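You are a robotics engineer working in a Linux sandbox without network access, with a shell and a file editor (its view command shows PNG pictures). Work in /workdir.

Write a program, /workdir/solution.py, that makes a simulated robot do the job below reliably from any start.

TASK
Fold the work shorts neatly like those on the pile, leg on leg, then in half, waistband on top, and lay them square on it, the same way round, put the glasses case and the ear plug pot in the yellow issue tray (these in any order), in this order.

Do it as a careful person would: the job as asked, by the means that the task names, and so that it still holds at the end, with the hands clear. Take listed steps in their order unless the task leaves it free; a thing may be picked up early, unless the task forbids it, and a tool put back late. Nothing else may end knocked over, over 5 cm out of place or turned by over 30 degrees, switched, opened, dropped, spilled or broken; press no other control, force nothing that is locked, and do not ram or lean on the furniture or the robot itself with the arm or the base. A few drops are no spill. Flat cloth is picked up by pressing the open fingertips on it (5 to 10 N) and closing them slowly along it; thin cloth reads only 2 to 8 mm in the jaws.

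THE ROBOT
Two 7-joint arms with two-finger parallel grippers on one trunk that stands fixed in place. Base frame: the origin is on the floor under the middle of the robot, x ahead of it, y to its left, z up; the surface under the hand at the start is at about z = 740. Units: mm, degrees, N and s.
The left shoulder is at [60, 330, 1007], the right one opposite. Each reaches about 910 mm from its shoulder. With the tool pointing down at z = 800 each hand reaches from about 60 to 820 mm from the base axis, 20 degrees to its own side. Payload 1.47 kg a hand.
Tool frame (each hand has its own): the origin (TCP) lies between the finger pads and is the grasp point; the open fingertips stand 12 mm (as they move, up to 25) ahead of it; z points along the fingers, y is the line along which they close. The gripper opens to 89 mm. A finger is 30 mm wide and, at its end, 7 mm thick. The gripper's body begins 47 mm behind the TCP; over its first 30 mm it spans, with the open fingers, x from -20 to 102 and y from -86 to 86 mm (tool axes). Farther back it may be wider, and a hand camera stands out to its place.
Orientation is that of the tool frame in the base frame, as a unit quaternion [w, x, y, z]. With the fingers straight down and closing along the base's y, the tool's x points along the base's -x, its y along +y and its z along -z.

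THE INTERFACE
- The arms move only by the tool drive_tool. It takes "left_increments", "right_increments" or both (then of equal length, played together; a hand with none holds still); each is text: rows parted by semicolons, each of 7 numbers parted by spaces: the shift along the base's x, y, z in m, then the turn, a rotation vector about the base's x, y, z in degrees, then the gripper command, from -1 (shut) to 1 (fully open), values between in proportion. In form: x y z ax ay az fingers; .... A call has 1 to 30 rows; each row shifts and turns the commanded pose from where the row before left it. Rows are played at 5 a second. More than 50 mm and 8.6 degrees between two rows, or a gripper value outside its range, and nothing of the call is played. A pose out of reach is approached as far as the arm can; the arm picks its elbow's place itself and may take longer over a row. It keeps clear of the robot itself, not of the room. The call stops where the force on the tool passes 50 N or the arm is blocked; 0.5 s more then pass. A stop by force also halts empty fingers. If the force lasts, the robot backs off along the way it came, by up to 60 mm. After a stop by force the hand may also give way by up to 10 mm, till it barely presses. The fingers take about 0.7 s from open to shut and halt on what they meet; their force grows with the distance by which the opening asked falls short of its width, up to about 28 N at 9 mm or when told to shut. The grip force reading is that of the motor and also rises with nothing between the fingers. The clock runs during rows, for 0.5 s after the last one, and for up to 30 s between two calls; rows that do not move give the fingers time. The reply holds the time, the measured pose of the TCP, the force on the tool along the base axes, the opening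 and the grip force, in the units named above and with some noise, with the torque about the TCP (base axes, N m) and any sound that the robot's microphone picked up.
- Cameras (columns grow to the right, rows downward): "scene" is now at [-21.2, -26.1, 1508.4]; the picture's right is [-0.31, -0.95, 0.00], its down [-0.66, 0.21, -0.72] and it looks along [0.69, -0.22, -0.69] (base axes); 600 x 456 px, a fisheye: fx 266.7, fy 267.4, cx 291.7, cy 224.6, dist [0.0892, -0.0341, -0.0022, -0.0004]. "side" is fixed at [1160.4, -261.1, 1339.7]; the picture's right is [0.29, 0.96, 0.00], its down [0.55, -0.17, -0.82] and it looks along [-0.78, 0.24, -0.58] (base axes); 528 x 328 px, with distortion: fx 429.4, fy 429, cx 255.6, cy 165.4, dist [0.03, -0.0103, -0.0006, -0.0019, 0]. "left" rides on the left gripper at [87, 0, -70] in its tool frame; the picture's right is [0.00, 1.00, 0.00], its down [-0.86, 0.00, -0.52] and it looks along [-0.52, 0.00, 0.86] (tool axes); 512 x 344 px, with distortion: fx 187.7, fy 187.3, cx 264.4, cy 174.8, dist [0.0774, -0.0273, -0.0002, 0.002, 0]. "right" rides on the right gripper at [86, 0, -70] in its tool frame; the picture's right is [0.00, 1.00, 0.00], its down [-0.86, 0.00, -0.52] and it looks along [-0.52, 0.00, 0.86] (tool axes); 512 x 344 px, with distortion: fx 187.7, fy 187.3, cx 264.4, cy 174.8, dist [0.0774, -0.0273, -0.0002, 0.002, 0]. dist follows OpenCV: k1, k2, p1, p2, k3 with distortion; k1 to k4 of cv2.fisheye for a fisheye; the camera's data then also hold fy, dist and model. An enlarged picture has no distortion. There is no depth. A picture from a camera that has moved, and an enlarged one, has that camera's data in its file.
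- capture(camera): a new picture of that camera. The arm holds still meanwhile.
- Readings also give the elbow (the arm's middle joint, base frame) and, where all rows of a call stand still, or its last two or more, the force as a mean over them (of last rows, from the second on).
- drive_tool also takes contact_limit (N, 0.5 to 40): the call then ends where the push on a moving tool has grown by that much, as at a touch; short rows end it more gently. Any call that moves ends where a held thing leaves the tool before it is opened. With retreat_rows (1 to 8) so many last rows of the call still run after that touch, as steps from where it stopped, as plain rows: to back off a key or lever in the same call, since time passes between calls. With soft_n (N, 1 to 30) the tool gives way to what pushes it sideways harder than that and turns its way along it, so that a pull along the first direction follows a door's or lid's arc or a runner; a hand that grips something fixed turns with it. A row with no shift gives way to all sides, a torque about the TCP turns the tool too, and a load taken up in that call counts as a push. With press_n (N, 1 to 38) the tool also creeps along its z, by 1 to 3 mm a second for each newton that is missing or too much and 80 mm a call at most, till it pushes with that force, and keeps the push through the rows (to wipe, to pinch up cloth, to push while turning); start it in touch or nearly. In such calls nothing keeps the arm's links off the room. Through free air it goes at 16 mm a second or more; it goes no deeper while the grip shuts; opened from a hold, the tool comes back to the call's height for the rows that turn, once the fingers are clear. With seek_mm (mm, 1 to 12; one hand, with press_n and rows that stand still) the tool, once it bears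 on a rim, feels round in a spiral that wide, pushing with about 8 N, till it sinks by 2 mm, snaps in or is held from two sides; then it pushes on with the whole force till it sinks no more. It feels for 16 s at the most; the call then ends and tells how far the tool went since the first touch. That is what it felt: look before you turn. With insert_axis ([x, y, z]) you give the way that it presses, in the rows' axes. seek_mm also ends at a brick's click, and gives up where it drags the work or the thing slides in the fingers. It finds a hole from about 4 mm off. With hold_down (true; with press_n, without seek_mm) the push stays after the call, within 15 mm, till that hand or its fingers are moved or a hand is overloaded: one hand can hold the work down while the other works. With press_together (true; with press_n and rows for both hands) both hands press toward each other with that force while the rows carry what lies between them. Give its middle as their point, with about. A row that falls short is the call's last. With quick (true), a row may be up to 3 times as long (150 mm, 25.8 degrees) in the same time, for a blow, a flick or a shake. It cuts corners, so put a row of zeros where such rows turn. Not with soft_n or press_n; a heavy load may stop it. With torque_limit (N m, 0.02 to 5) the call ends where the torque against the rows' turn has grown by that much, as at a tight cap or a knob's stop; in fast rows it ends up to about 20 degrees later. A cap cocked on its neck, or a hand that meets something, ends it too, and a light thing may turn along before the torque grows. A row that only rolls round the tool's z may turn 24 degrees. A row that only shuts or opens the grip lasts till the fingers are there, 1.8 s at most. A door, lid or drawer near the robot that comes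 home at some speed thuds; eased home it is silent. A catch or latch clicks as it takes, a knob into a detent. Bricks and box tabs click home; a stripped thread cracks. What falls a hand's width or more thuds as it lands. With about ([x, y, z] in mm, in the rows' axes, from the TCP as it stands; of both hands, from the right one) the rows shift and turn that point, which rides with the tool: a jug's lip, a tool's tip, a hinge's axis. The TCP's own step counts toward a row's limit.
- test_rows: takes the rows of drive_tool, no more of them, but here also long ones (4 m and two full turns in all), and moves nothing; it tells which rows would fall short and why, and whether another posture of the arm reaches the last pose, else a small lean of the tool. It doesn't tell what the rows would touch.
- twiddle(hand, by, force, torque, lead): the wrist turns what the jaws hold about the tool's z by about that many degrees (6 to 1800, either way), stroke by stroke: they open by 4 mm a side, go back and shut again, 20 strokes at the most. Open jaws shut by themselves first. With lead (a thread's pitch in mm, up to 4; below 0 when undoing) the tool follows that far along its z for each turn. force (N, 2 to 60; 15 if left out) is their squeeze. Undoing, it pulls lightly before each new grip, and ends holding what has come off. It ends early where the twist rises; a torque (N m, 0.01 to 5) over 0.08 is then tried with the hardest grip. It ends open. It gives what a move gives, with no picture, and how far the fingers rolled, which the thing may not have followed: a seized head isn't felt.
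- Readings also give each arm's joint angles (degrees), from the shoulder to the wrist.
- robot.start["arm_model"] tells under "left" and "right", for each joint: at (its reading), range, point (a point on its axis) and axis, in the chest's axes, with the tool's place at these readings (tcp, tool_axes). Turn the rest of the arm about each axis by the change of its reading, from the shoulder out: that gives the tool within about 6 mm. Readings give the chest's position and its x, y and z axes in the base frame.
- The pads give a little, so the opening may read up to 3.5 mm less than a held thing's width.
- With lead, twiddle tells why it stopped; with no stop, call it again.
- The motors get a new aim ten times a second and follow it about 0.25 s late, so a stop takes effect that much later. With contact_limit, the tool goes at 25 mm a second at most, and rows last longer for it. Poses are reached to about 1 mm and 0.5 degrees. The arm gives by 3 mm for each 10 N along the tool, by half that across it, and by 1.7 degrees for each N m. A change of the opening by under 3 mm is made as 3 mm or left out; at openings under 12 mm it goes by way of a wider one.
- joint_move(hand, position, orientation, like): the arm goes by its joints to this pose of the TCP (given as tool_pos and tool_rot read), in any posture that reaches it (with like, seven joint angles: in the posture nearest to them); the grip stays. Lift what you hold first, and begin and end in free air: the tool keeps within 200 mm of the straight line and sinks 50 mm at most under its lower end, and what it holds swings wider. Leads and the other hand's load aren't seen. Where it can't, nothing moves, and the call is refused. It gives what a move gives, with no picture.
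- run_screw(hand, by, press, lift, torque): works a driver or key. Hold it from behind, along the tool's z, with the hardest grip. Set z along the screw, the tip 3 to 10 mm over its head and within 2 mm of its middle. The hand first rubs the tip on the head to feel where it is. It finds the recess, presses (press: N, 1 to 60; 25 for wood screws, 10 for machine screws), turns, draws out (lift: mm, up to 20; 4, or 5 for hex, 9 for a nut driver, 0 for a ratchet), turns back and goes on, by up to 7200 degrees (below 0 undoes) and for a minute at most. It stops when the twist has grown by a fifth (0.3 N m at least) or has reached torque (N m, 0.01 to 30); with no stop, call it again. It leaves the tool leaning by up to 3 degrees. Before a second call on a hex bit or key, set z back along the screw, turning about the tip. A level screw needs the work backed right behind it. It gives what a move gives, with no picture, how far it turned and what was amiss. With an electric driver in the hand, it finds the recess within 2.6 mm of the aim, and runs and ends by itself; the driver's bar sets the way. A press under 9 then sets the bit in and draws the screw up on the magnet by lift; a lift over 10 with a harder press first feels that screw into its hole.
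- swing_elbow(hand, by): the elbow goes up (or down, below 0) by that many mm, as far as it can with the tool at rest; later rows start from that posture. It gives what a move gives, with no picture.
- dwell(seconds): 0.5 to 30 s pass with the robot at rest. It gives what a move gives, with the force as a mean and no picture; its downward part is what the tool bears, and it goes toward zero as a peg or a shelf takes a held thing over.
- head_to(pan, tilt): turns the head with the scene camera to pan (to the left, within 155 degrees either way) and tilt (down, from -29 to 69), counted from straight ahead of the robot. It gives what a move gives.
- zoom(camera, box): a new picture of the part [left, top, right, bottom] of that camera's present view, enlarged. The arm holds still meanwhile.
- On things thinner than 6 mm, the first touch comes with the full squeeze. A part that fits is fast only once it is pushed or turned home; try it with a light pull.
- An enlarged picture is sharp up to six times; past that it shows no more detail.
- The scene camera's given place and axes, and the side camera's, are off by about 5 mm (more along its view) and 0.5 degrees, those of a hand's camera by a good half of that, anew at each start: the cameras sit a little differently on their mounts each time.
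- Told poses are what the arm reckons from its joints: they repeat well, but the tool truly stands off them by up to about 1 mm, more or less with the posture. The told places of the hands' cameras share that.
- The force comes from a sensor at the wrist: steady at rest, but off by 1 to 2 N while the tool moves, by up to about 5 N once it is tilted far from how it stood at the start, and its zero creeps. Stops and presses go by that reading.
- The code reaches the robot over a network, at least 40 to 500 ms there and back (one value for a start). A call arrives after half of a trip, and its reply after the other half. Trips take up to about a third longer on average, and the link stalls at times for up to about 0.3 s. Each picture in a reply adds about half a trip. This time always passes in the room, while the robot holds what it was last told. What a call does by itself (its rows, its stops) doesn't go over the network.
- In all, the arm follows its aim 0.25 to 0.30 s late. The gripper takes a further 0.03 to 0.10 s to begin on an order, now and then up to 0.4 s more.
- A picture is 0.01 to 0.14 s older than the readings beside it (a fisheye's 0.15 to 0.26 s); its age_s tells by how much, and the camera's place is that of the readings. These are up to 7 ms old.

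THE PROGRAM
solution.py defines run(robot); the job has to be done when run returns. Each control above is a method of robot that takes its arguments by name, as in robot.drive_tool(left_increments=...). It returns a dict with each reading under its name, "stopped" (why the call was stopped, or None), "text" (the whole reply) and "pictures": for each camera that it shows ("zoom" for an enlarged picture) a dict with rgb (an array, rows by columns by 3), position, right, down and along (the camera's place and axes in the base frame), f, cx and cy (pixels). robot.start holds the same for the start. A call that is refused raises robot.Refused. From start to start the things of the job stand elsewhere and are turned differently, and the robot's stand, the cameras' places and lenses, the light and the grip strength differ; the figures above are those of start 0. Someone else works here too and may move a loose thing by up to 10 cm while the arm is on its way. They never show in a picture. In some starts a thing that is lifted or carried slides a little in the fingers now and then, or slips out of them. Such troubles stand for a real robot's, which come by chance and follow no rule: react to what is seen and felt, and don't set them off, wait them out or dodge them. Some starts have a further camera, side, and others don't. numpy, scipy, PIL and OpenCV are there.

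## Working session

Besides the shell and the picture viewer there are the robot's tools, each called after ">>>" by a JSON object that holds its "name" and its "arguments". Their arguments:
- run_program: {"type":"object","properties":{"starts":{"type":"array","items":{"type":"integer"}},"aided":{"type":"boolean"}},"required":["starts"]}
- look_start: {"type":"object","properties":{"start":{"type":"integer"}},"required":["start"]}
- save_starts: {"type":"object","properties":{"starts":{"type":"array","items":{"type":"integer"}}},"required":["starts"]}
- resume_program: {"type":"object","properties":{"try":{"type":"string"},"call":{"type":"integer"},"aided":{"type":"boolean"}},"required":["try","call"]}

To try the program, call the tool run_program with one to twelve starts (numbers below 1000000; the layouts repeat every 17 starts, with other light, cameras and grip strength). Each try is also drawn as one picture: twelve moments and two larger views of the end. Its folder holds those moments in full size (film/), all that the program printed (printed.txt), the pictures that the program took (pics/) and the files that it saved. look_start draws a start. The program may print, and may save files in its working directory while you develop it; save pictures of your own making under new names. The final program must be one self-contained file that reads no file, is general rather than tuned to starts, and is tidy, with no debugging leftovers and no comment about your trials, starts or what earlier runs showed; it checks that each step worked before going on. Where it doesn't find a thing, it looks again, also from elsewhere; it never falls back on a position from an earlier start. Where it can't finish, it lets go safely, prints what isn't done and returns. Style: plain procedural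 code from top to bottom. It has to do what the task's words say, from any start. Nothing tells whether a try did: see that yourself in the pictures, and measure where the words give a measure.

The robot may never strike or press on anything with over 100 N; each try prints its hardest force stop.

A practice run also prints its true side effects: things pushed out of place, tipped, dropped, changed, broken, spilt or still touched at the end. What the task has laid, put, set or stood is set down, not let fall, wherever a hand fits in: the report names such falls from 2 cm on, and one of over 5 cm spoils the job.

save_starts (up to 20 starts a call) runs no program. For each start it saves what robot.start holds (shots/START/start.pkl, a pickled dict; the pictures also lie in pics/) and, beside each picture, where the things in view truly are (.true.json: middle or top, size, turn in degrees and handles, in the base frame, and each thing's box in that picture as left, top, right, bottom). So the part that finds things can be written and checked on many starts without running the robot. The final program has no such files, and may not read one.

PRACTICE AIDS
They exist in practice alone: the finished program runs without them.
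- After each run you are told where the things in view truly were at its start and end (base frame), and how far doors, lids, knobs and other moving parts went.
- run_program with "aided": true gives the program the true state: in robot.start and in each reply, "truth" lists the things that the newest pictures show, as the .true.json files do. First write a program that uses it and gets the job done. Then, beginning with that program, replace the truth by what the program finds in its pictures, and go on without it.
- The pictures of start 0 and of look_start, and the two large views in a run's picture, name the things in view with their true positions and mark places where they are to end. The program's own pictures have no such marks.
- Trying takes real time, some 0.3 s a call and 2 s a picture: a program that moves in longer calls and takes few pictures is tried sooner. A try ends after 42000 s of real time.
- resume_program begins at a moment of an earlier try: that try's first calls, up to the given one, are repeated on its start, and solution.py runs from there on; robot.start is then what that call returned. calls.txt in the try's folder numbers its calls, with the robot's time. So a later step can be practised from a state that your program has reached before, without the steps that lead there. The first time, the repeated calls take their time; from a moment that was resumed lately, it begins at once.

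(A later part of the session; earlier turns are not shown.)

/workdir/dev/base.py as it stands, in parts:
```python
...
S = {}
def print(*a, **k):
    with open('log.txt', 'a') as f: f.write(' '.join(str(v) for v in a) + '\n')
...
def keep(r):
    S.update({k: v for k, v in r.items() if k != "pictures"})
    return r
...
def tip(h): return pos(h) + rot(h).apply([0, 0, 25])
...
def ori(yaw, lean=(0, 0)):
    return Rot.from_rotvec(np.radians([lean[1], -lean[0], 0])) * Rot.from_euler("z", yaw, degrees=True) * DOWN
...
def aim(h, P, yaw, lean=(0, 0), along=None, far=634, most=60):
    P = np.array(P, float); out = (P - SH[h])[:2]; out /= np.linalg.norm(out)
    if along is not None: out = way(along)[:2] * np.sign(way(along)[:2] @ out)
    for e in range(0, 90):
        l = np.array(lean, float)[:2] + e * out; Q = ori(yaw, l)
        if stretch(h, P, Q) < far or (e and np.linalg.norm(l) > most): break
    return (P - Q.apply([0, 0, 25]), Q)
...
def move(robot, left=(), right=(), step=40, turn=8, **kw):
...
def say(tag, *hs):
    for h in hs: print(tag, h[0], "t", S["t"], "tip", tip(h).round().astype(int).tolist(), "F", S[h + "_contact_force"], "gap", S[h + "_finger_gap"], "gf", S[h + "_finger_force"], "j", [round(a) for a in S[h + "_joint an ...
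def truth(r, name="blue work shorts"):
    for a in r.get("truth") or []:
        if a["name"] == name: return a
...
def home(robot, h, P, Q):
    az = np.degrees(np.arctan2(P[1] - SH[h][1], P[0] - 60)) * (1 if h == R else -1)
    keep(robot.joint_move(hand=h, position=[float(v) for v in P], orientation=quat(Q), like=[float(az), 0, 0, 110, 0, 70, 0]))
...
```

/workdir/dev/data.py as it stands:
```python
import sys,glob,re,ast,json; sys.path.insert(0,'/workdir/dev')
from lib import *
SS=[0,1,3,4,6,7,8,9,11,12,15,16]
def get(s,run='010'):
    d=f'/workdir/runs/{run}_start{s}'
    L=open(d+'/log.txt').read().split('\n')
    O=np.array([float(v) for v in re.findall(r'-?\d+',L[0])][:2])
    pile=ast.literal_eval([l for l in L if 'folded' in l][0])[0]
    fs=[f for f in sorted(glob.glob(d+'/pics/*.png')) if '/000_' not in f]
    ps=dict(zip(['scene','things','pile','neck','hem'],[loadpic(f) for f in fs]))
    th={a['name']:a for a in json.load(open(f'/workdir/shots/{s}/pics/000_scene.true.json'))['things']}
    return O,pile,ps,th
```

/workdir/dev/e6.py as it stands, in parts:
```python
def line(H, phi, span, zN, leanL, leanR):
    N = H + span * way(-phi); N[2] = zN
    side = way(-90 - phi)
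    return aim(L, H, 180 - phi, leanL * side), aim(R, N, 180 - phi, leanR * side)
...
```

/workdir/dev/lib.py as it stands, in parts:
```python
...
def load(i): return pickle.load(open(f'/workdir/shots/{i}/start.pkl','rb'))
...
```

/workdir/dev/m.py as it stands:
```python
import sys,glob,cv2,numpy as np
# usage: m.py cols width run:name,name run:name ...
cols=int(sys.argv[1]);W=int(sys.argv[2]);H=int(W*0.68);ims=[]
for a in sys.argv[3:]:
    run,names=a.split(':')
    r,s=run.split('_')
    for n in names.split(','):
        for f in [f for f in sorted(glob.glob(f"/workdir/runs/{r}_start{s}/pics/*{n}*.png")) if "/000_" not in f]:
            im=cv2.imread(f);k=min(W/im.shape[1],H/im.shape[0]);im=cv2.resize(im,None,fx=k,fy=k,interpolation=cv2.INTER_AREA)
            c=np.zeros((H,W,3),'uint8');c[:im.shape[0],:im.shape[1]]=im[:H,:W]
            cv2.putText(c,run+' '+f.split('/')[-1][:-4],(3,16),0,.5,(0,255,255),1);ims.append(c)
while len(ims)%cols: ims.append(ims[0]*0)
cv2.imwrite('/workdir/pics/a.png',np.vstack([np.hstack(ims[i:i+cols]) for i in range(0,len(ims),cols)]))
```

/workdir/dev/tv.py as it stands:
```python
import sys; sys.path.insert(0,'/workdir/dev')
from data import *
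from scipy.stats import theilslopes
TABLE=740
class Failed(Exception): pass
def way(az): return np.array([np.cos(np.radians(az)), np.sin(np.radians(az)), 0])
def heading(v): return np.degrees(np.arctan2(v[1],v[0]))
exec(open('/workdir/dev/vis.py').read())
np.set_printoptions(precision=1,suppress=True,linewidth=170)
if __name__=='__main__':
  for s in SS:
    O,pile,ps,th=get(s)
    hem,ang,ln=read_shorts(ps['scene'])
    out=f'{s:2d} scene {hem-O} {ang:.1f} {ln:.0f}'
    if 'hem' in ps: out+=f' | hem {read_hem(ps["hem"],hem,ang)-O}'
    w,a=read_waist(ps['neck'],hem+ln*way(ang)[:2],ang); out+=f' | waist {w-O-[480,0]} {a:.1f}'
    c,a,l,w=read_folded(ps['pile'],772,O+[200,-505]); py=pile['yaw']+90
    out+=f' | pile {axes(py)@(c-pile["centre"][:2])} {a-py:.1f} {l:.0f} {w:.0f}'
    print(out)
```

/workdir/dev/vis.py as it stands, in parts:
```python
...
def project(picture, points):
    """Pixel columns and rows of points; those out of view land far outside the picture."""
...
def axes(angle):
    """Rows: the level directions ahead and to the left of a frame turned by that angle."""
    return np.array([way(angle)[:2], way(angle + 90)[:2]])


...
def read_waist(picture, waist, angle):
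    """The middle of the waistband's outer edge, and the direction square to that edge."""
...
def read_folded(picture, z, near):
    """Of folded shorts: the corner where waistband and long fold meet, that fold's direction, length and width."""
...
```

View /workdir/pics/a.png

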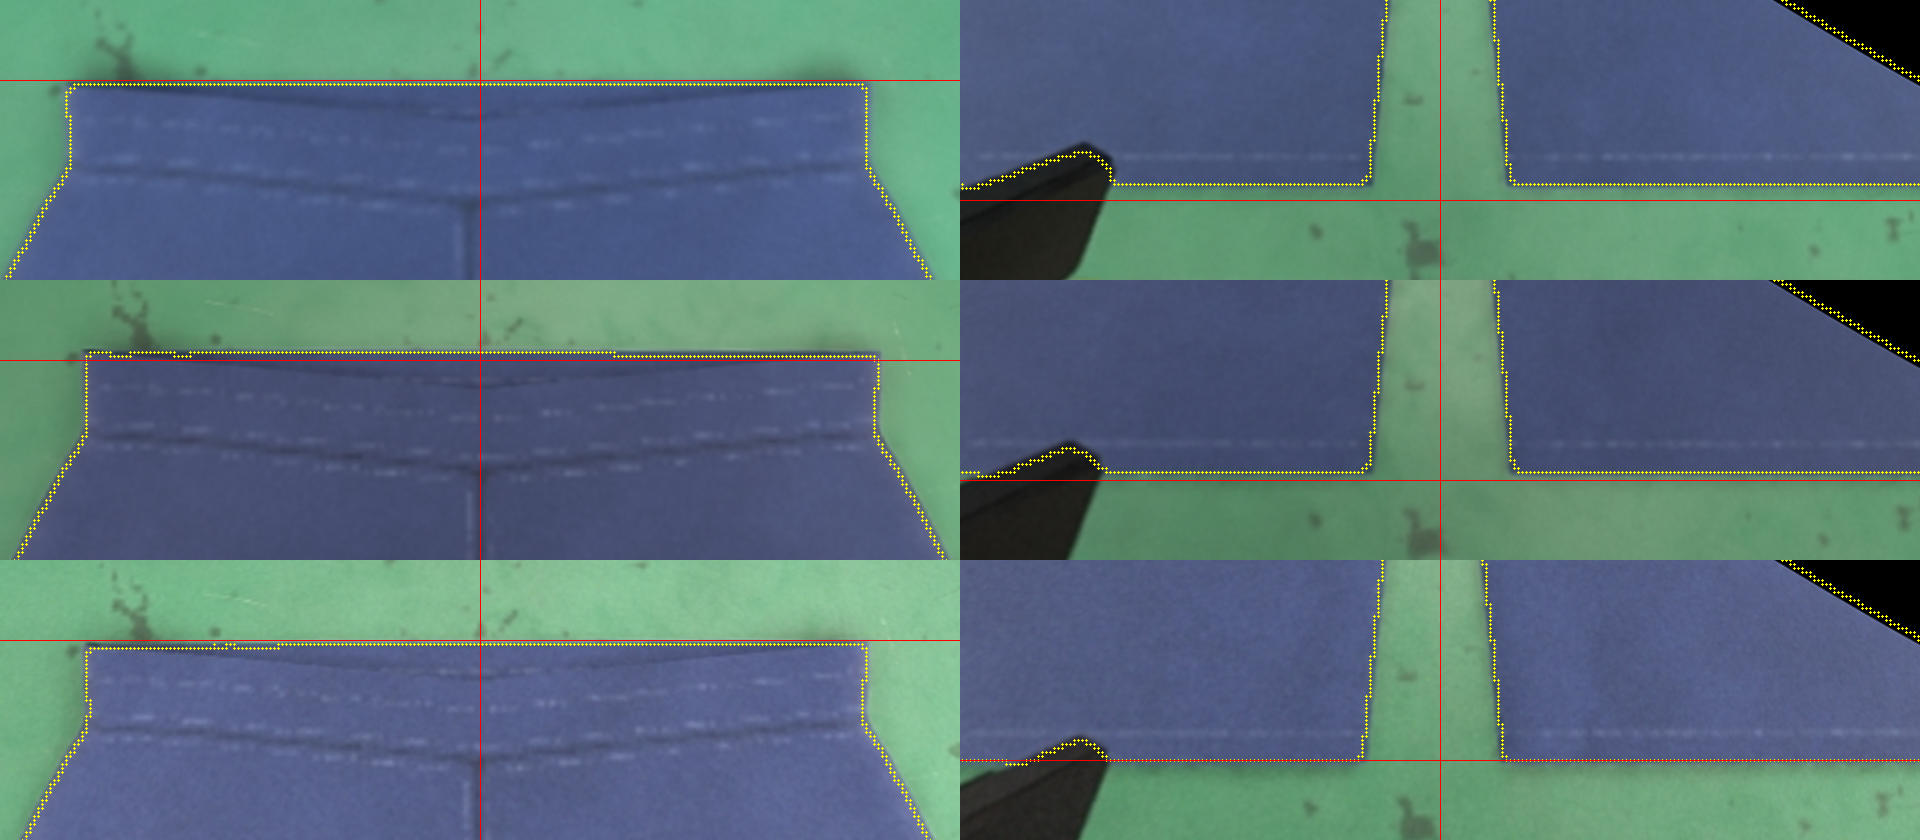

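```bash
cd /workdir; python3 - <<'E'
import sys; sys.path.insert(0,'dev')
from tv import *
ims=[]
def toolaxes(p):
    y=p['right']; c,s=0.8564,0.5163
    z=c*p['along']-s*p['down']; x=np.cross(y,z); return np.array([x,y,z])
for s in SS:
    O,pile,ps,th=get(s); p=ps['neck']; A=toolaxes(p); tcp=p['position']-np.array([86.3,0,-70.2])@A
    X,Y=np.meshgrid(np.arange(40,-30,-.25),np.arange(-80,80,.25),indexing='ij')
    u,v=project(p,tcp+np.stack([X,Y,X*0+12],-1)@A)
    im=cv2.remap(p['rgb'],u,v,cv2.INTER_CUBIC)[:,:,::-1].copy()
    for y in (-44.4,44.4): cv2.line(im,(int((y+80)*4),0),(int((y+80)*4),280),(0,0,255),1)
    cv2.line(im,(0,100),(640,100),(0,0,255),1)
    ims.append(im)
cv2.imwrite('pics/a.png',np.vstack([np.hstack(ims[i:i+3]) for i in range(0,9,3)]))
E
```

```text
(no output)
```

View /workdir/pics/a.png

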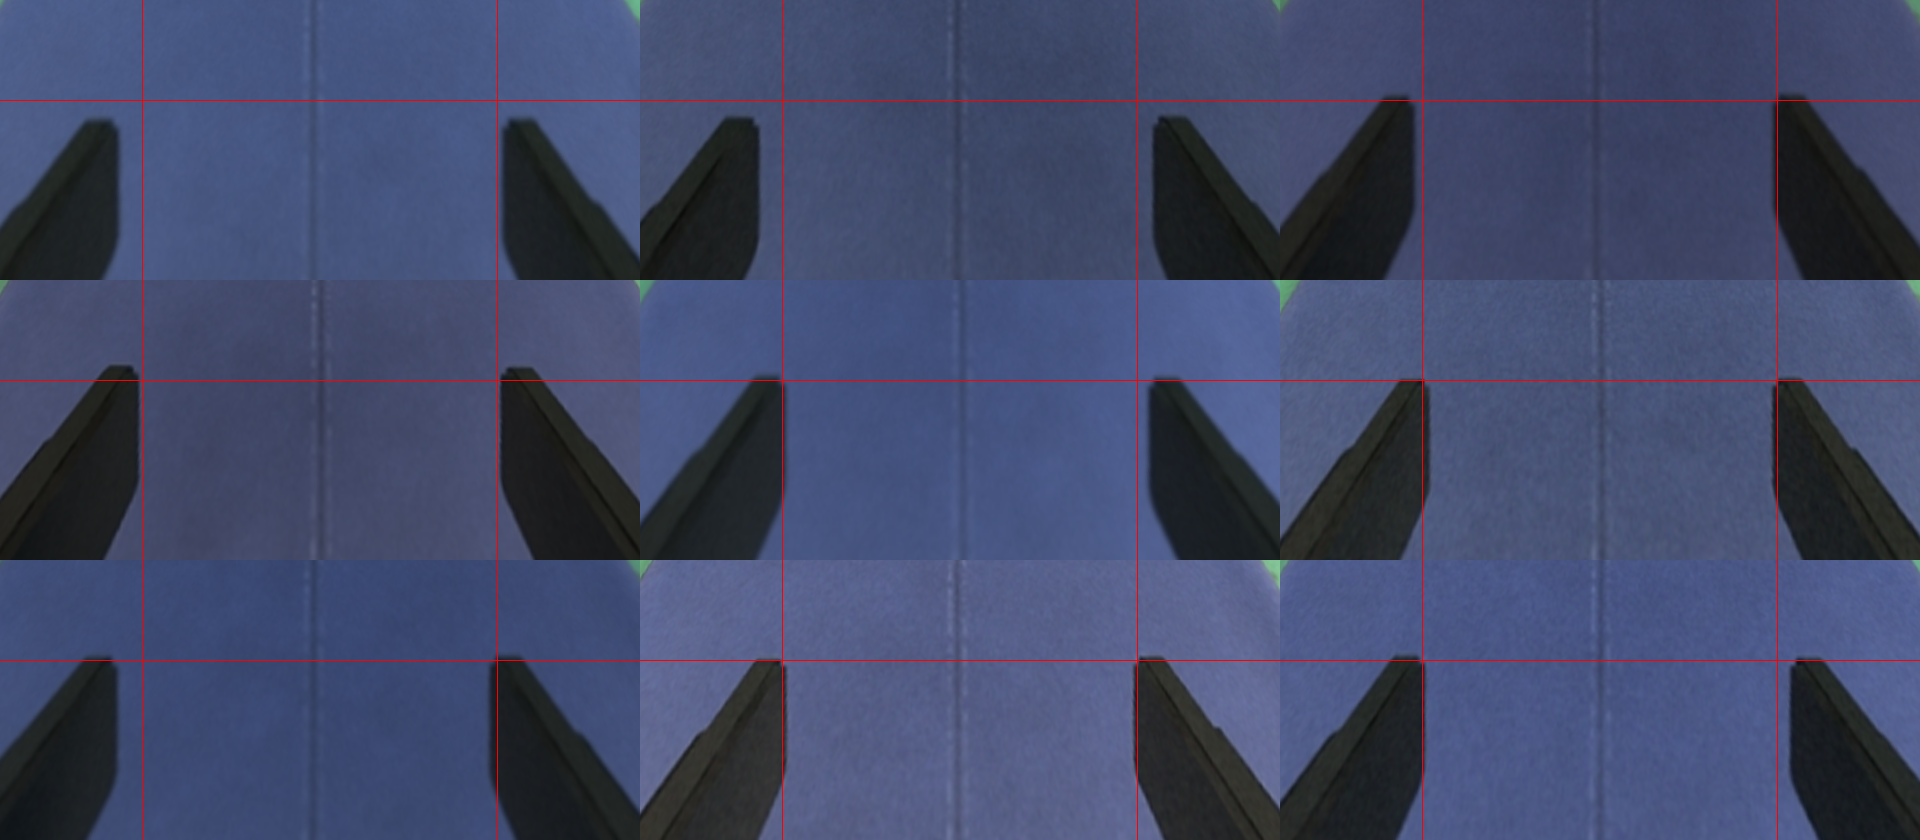

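```bash
cd /workdir; cat >> dev/vis.py <<'E'


def camera_error(picture, tcp, turn):
    """How far a hand's camera truly sits from its told place (tool axes), by where it shows the open fingertips."""
    x, y = np.meshgrid(np.arange(35, -15, -0.25), np.arange(-70, 70, 0.25), indexing="ij")
    plane = np.dstack([x, y, np.full(x.shape, 12.0)])
    u, v = project(picture, tcp + plane @ turn.as_matrix().T)
    blue = cv2.GaussianBlur(cv2.remap(picture["rgb"][..., 2].astype("f"), u, v, cv2.INTER_LINEAR), (0, 0), 1.5)
    dark = blue < (np.percentile(blue, 3) + np.median(blue)) / 2
    tops, insides = [], []
    for side in (-1, 1):
        finger = dark & (side * y > 25)
        if finger.sum() < 1000:
            return None
        tops.append(np.percentile(x[finger], 99.7))
        insides.append(side * np.percentile(side * y[finger & (x > tops[-1] - 15)], 0.7))
    told = turn.inv().apply(picture["position"] - tcp)
    seen = np.array([np.mean(tops), np.mean(insides), 12])
    error = [15, 0, 12] - (seen - told) * OPEN / (insides[1] - insides[0]) - told
    return error if np.linalg.norm(error) < 14 else None
E
python3 - <<'E'
import sys; sys.path.insert(0,'dev')
import tv
from tv import *
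tv.OPEN=88.8
from scipy.spatial.transform import Rotation as Rot
for s in SS:
    st=load(s); w,x,y,z=st['right_tool_rot']; Q=Rot.from_quat([x,y,z,w]); q=st['pictures']['right']
    off=Q.inv().apply(q['position']-np.array(st['right_tool_pos'])); M=Q.inv().apply(np.array([q['right'],q['down'],q['along']]))
    O,pile,ps,th=get(s); res=[]
    def tool(p):
        R=np.array([p['right'],p['down'],p['along']]).T@np.linalg.inv(M.T); Q=Rot.from_matrix(R); return p['position']-Q.apply(off),Q
    e=camera_error(ps['neck'],*tool(ps['neck']))
    out=f'{s:2d} {off} {st["chest position"]} e {e}'
    for k in (0,1):
        for n in ('neck','pile'): ps[n]['position']=ps[n]['position']+k*tool(ps[n])[1].apply(e)
        w,a=read_waist(ps['neck'],O+[480,0],0); out+=f' | waist {w-O-[480,0]}'
        c,a,l,w=read_folded(ps['pile'],772,O+[200,-505]); py=pile['yaw']+90
        out+=f' pile {axes(py)@(c-pile["centre"][:2])}'
    print(out,f'{a-py:.1f} {l:.0f} {w:.0f}')
E
cat > dev/d2.py <<'E'
def run(robot):
    keep(robot.start)
    sh = truth(robot.start)
    O = np.array([sh["own_corners"][0][0], sh["centre"][1], 0.0]); print("O", O)
    home(robot, R, [40, -720, 1000], ori(90))
    home(robot, L, [450, 150, 1000], ori(170))
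    keep(robot.head_to(pan=-25, tilt=52))
    robot.capture(camera="scene")
    home(robot, R, *aim(R, O + [330, -330, 1000], 165))
    move(robot, left=[aim(L, O + [28, 60, 880], 180, along=180, far=640), aim(L, O + [28, 0, 775], 180, along=180, far=640)]); say("hem", L)
    for lean, dy in ((30, 15), (42, 25), (48, 70)):
        move(robot, left=[aim(L, O + [28, dy, 790 + dy / 2], 180, (0, -lean))]); say("leaned", L)
        move(robot, right=[aim(R, O + [400, 0, 950], 180, (16, 0))]); say("look", R)
        move(robot, right=[aim(R, O + [452, 0, 830], 180, along=180), aim(R, O + [452, 0, 775], 180, along=180)]); say("neck", R)
        print(S["left_elbow"], S["right_elbow"])
        if np.linalg.norm(tip(R) - O - [452, 0, 775]) < 5: break
    robot.capture(camera="scene")
E
cat dev/base.py dev/d2.py > solution.py
```

```text
 0 [ 86.1  -0.5 -70.4] [-0.0, 0.2, 1007.1] e [-0.6  2.7  6.8] | waist [-2.  7.] pile [136. 159.] | waist [-2.   3.7] pile [135.  153.2] 0.1 263 292
 1 [ 86.3  -0.6 -70.3] [-0.0, -0.0, 1007.0] e [-3.2  1.6  8.5] | waist [0. 3.] pile [135.6 156.9] | waist [-2.   0.3] pile [131.2 151.7] 0.1 263 294
 3 [ 85.9  -0.5 -70.2] [-0.1, -0.1, 1007.1] e [-1.1  2.1  1.3] | waist [0.  3.8] pile [135.1 152.4] | waist [-2.  2.] pile [132.6 150.4] -0.4 265 294
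 4 [ 86.6  -0.2 -69.9] [-0.0, 0.1, 1006.9] e [-4.7  0.2  1.5] | waist [ 4.  -0.9] pile [137.2 150.5] | waist [-2.  -0.8] pile [132.  150.3] -0.1 263 294
 6 [ 85.8  -0.5 -70.5] [-0.1, 0.0, 1006.9] e [-1.7 -1.1  2.7] | waist [ 0. -3.] pile [131.  148.7] | waist [-2. -2.] pile [129.1 148.8] -0.2 265 294
 7 [ 86.   -0.5 -70.3] [-0.1, -0.1, 1007.2] e [ 2.7  0.4 -2.4] | waist [-4.  -0.4] pile [129.  151.2] | waist [-2.  -0.3] pile [131.7 151.1] 0.1 263 292
 8 [ 85.8  -0.5 -70.5] [-0.1, -0.0, 1007.0] e [-3.4  4.5  4.6] | waist [2. 5.] pile [140.  156.6] | waist [-2.   0.8] pile [134.  151.4] -0.4 266 295
 9 [ 86.2  -0.4 -70.2] [-0.0, -0.0, 1006.9] e [ 1.6  0.4 -1.5] | waist [-2.  2.] pile [131.3 154.6] | waist [-2.  2.] pile [132.5 154.8] 0.6 264 294
11 [ 86.   -0.3 -70. ] [-0.0, 0.0, 1006.9] e [-2.2 -1.3  2.6] | waist [ 2. -1.] pile [136.3 148.9] | waist [ 0.  -0.8] pile [134.3 149.6] -0.7 266 295
12 [ 86.1  -0.7 -70.5] [-0.1, 0.2, 1006.9] e [-1.9 -0.9  2.9] | waist [-2.  -1.2] pile [130.9 150.7] | waist [-4.  -0.7] pile [129.  150.4] -0.2 262 292
15 [ 86.1  -0.2 -70.4] [0.0, -0.2, 1007.0] e [-0.7 -0.5 -2.7] | waist [-2. -1.] pile [133.2 147.6] | waist [-2.  -0.3] pile [132.9 149.5] -0.0 263 292
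16 [ 85.9  -0.1 -70. ] [0.1, 0.0, 1007.2] e [0.8 0.2 0.6] | waist [-2. -0.] pile [133.9 151.7] | waist [-2. -0.] pile [133.5 152. ] -0.0 266 292
```

>>> {"name": "run_program", "arguments": {"starts": [12,6,11,10], "aided": true}}

```text
start 12: the program ran to its end; ended at 26 s after 10 calls; force stops 0; side effects: none; picture: runs/011_start12/film.png
truly, at the start (base frame, mm): blue work shorts middle [638.0, -355.0, 743.0], its own corners (two of the hem, then the upper outer ends) [[400.0, -38.0, 747.0], [400.0, -672.0, 746.0], [879.0, -553.0, 747.0], [879.0, -161.0, 751.0]], the middle of its top edge [880.0, -355.0, 742.0], 100% lying open; glasses case middle [476.0, 131.0, 756.0], turned -34.0 degrees; yellow issue tray top [690.0, 65.0, 744.0], turned 0.0 degrees; ear plug pot middle [389.0, 11.0, 756.0], turned 172.0 degrees; issue tray middle [690.0, 65.0, 760.0], turned 0.0 degrees
truly, at the end (base frame, mm): blue work shorts middle [638.0, -355.0, 743.0], its own corners (two of the hem, then the upper outer ends) [[400.0, -38.0, 747.0], [400.0, -672.0, 746.0], [879.0, -553.0, 747.0], [879.0, -161.0, 751.0]], the middle of its top edge [880.0, -355.0, 742.0], 100% lying open; glasses case middle [476.0, 131.0, 756.0], turned -34.0 degrees; yellow issue tray top [690.0, 65.0, 744.0], turned 0.0 degrees; ear plug pot middle [389.0, 11.0, 756.0], turned 172.0 degrees; issue tray middle [690.0, 65.0, 760.0], turned 0.0 degrees

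start 6: the program ran to its end; ended at 23 s after 10 calls; force stops 0; side effects: none; picture: runs/011_start6/film.png
truly, at the start (base frame, mm): blue work shorts middle [488.0, -355.0, 743.0], its own corners (two of the hem, then the upper outer ends) [[250.0, -38.0, 747.0], [250.0, -672.0, 746.0], [729.0, -553.0, 747.0], [729.0, -161.0, 751.0]], the middle of its top edge [730.0, -355.0, 742.0], 100% lying open; glasses case middle [314.0, 134.0, 756.0], turned -126.0 degrees; yellow issue tray top [540.0, 65.0, 744.0], turned 0.0 degrees; ear plug pot middle [331.0, 26.0, 756.0], turned -150.0 degrees; issue tray middle [540.0, 65.0, 760.0], turned 0.0 degrees
truly, at the end (base frame, mm): blue work shorts middle [488.0, -355.0, 743.0], its own corners (two of the hem, then the upper outer ends) [[250.0, -38.0, 747.0], [250.0, -672.0, 746.0], [729.0, -553.0, 747.0], [729.0, -161.0, 751.0]], the middle of its top edge [730.0, -355.0, 742.0], 100% lying open; glasses case middle [314.0, 134.0, 756.0], turned -126.0 degrees; yellow issue tray top [540.0, 65.0, 744.0], turned 0.0 degrees; ear plug pot middle [331.0, 26.0, 756.0], turned -150.0 degrees

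start 11: the program ran to its end; ended at 23 s after 10 calls; force stops 0; side effects: none; picture: runs/011_start11/film.png
truly, at the start (base frame, mm): blue work shorts middle [538.0, -355.0, 743.0], its own corners (two of the hem, then the upper outer ends) [[300.0, -38.0, 747.0], [300.0, -672.0, 746.0], [779.0, -553.0, 747.0], [779.0, -161.0, 751.0]], the middle of its top edge [780.0, -355.0, 742.0], 100% lying open; glasses case middle [420.0, 77.0, 756.0], turned 160.0 degrees; yellow issue tray top [590.0, 65.0, 744.0], turned 0.0 degrees; ear plug pot middle [311.0, 57.0, 756.0], turned 149.0 degrees; issue tray middle [590.0, 65.0, 760.0], turned 0.0 degrees
truly, at the end (base frame, mm): blue work shorts middle [538.0, -355.0, 743.0], its own corners (two of the hem, then the upper outer ends) [[300.0, -38.0, 747.0], [300.0, -672.0, 746.0], [779.0, -553.0, 747.0], [779.0, -161.0, 751.0]], the middle of its top edge [780.0, -355.0, 742.0], 100% lying open; glasses case middle [420.0, 77.0, 756.0], turned 160.0 degrees; yellow issue tray top [590.0, 65.0, 744.0], turned 0.0 degrees; ear plug pot middle [311.0, 57.0, 756.0], turned 149.0 degrees

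start 10: the program ran to its end; ended at 23 s after 10 calls; force stops 0; side effects: none; picture: runs/011_start10/film.png
truly, at the start (base frame, mm): blue work shorts middle [638.0, -305.0, 743.0], its own corners (two of the hem, then the upper outer ends) [[400.0, 12.0, 747.0], [400.0, -622.0, 746.0], [879.0, -503.0, 747.0], [879.0, -111.0, 751.0]], the middle of its top edge [880.0, -305.0, 742.0], 100% lying open; glasses case middle [485.0, 85.0, 756.0], turned 178.0 degrees; yellow issue tray top [690.0, 115.0, 744.0], turned 0.0 degrees; ear plug pot middle [473.0, 209.0, 756.0], turned 113.0 degrees; issue tray middle [690.0, 115.0, 760.0], turned 0.0 degrees
truly, at the end (base frame, mm): blue work shorts middle [638.0, -305.0, 743.0], its own corners (two of the hem, then the upper outer ends) [[400.0, 12.0, 747.0], [400.0, -622.0, 746.0], [879.0, -503.0, 747.0], [879.0, -111.0, 751.0]], the middle of its top edge [880.0, -305.0, 742.0], 100% lying open; glasses case middle [485.0, 85.0, 756.0], turned 178.0 degrees; yellow issue tray top [690.0, 115.0, 744.0], turned 0.0 degrees; ear plug pot middle [473.0, 209.0, 756.0], turned 113.0 degrees; issue tray middle [690.0, 115.0, 760.0], turned 0.0 degrees
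```

```bash
cd /workdir
for s in 12 6 11 10; do sed 's/F \[.*gf [0-9.]*//' runs/011_start$s/log.txt | cut -c1-170; done; python3 dev/m.py 4 470 011_12:scene 011_6:scene
```

```text
O [ 400. -355.    0.]
hem l t 17.6 tip [429, -356, 777]  j [71, 73, 1, 38, -42, 62, 90]
leaned l t 20.6 tip [426, -340, 797]  j [33, 58, 36, 76, -21, 29, 64]
look r t 23.2 tip [801, -354, 950]  j [-5, 44, 6, 57, -4, 63, -1]
neck r t 25.9 tip [852, -355, 775]  j [-4, 65, 4, 50, -4, 46, 0]
[270.0, 157.1, 1128.1] [347.9, -345.9, 1082.0]
O [ 250. -355.    0.]
hem l t 16.8 tip [278, -354, 775]  j [60, 70, 35, 42, -37, 75, 85]
leaned l t 18.3 tip [279, -340, 797]  j [34, 49, 41, 97, -43, 20, 94]
look r t 20.7 tip [651, -355, 950]  j [-14, 11, 12, 108, -2, 46, -1]
neck r t 22.5 tip [703, -354, 776]  j [-9, 44, 9, 81, -8, 55, 2]
[246.0, 163.0, 1169.0] [301.1, -359.0, 1179.0]
O [ 300. -355.    0.]
  short left 29 aim [ 322. -355.  799.] at [324.2, -341.1, 825.0] [64.9, 61.7, 15.2, 48.0, -25.2, 69.6, 80.9]
hem l t 16.3 tip [329, -341, 800]  j [65, 62, 15, 48, -25, 70, 81]
leaned l t 17.9 tip [328, -339, 796]  j [40, 47, 31, 93, -20, 19, 74]
look r t 20.5 tip [700, -354, 950]  j [-10, 20, 9, 95, -3, 49, -1]
neck r t 23.1 tip [753, -354, 775]  j [-5, 57, 6, 58, -6, 65, 1]
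[231.0, 152.9, 1174.2] [333.8, -350.0, 1121.0]
O [ 400. -305.    0.]
hem l t 15.6 tip [428, -305, 774]  j [58, 67, 12, 42, -20, 69, 70]
leaned l t 17.2 tip [428, -290, 798]  j [30, 48, 32, 91, -11, 23, 56]
look r t 20.4 tip [799, -305, 951]  j [-1, 44, 6, 58, -5, 63, 4]
neck r t 23.0 tip [853, -304, 775]  j [0, 66, 4, 48, -6, 47, 4]
[262.2, 183.0, 1168.9] [349.0, -325.9, 1078.0]
```

View /workdir/pics/a.png

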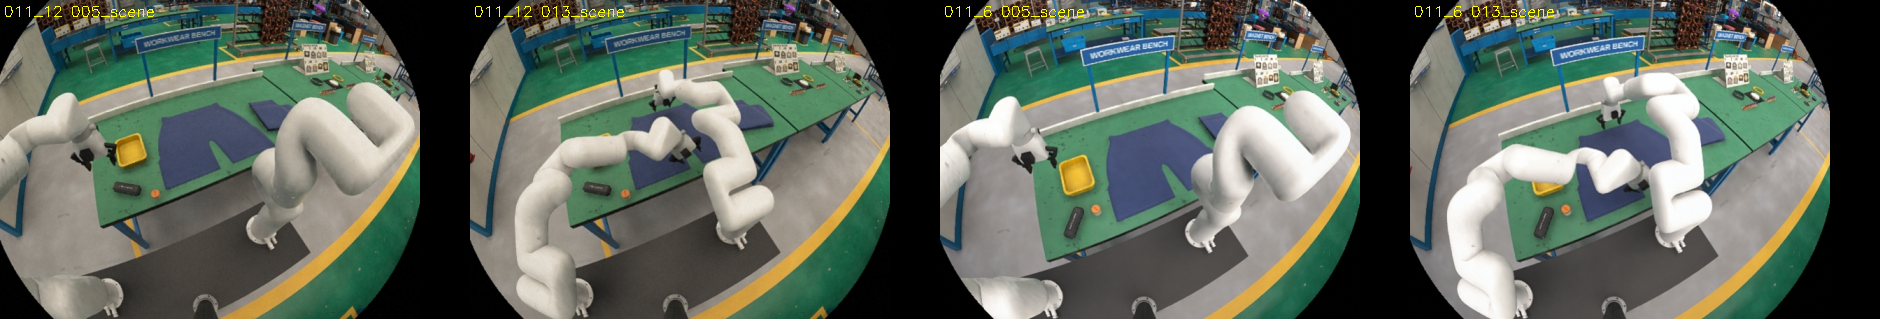

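```bash
cd /workdir; python3 - <<'E'
import numpy as np
from scipy.interpolate import CubicHermiteSpline
from scipy.optimize import least_squares
def way(az): return np.array([np.cos(np.radians(az)), np.sin(np.radians(az))])
P=np.array([349,-245.]);G=np.array([350,-756.5]);Lt=250;az0=225;az1=229
a0=P-Lt*way(az0);a1=G-Lt*way(az1);d=np.linalg.norm(a1-a0)
sp=CubicHermiteSpline([0,1],[a0,a1],[way(275)*d,way(az1)*d*.8])
pts=[a0+Lt*way(a) for a in np.linspace(az0,275,5)[1:-1]]
for s in np.linspace(0,1,16):
    v=sp(s,1);pts.append(sp(s)+Lt*v/np.linalg.norm(v))
obs={5:53,10:50,14:27,18:-9}
def sim(L,az):
    th=az;p=P.copy();out=[]
    for i,q in enumerate(pts):
        for t in np.linspace(0,1,21)[1:]:
            dp=(q-p)/20; th+=np.degrees(dp@way(th+90)/L)
        p=q
        if i in obs: out.append(th-az)
    return np.array(out)
r=least_squares(lambda x:sim(*x)-list(obs.values()),[200,225]);print(r.x,sim(*r.x))
for L in (150,175,200,225): print(L,sim(L,225).round(),sim(L,230).round())
E
```

```text
[215.0512192  233.55317383] [55.14022334 45.60017455 29.13212736 -8.37956116]
150 [ 72.  54.  33. -13.] [ 69.  50.  28. -18.]
175 [66. 54. 35. -8.] [ 64.  50.  30. -12.]
200 [61. 53. 36. -3.] [59. 49. 32. -8.]
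225 [57. 51. 37.  1.] [55. 48. 33. -4.]
```

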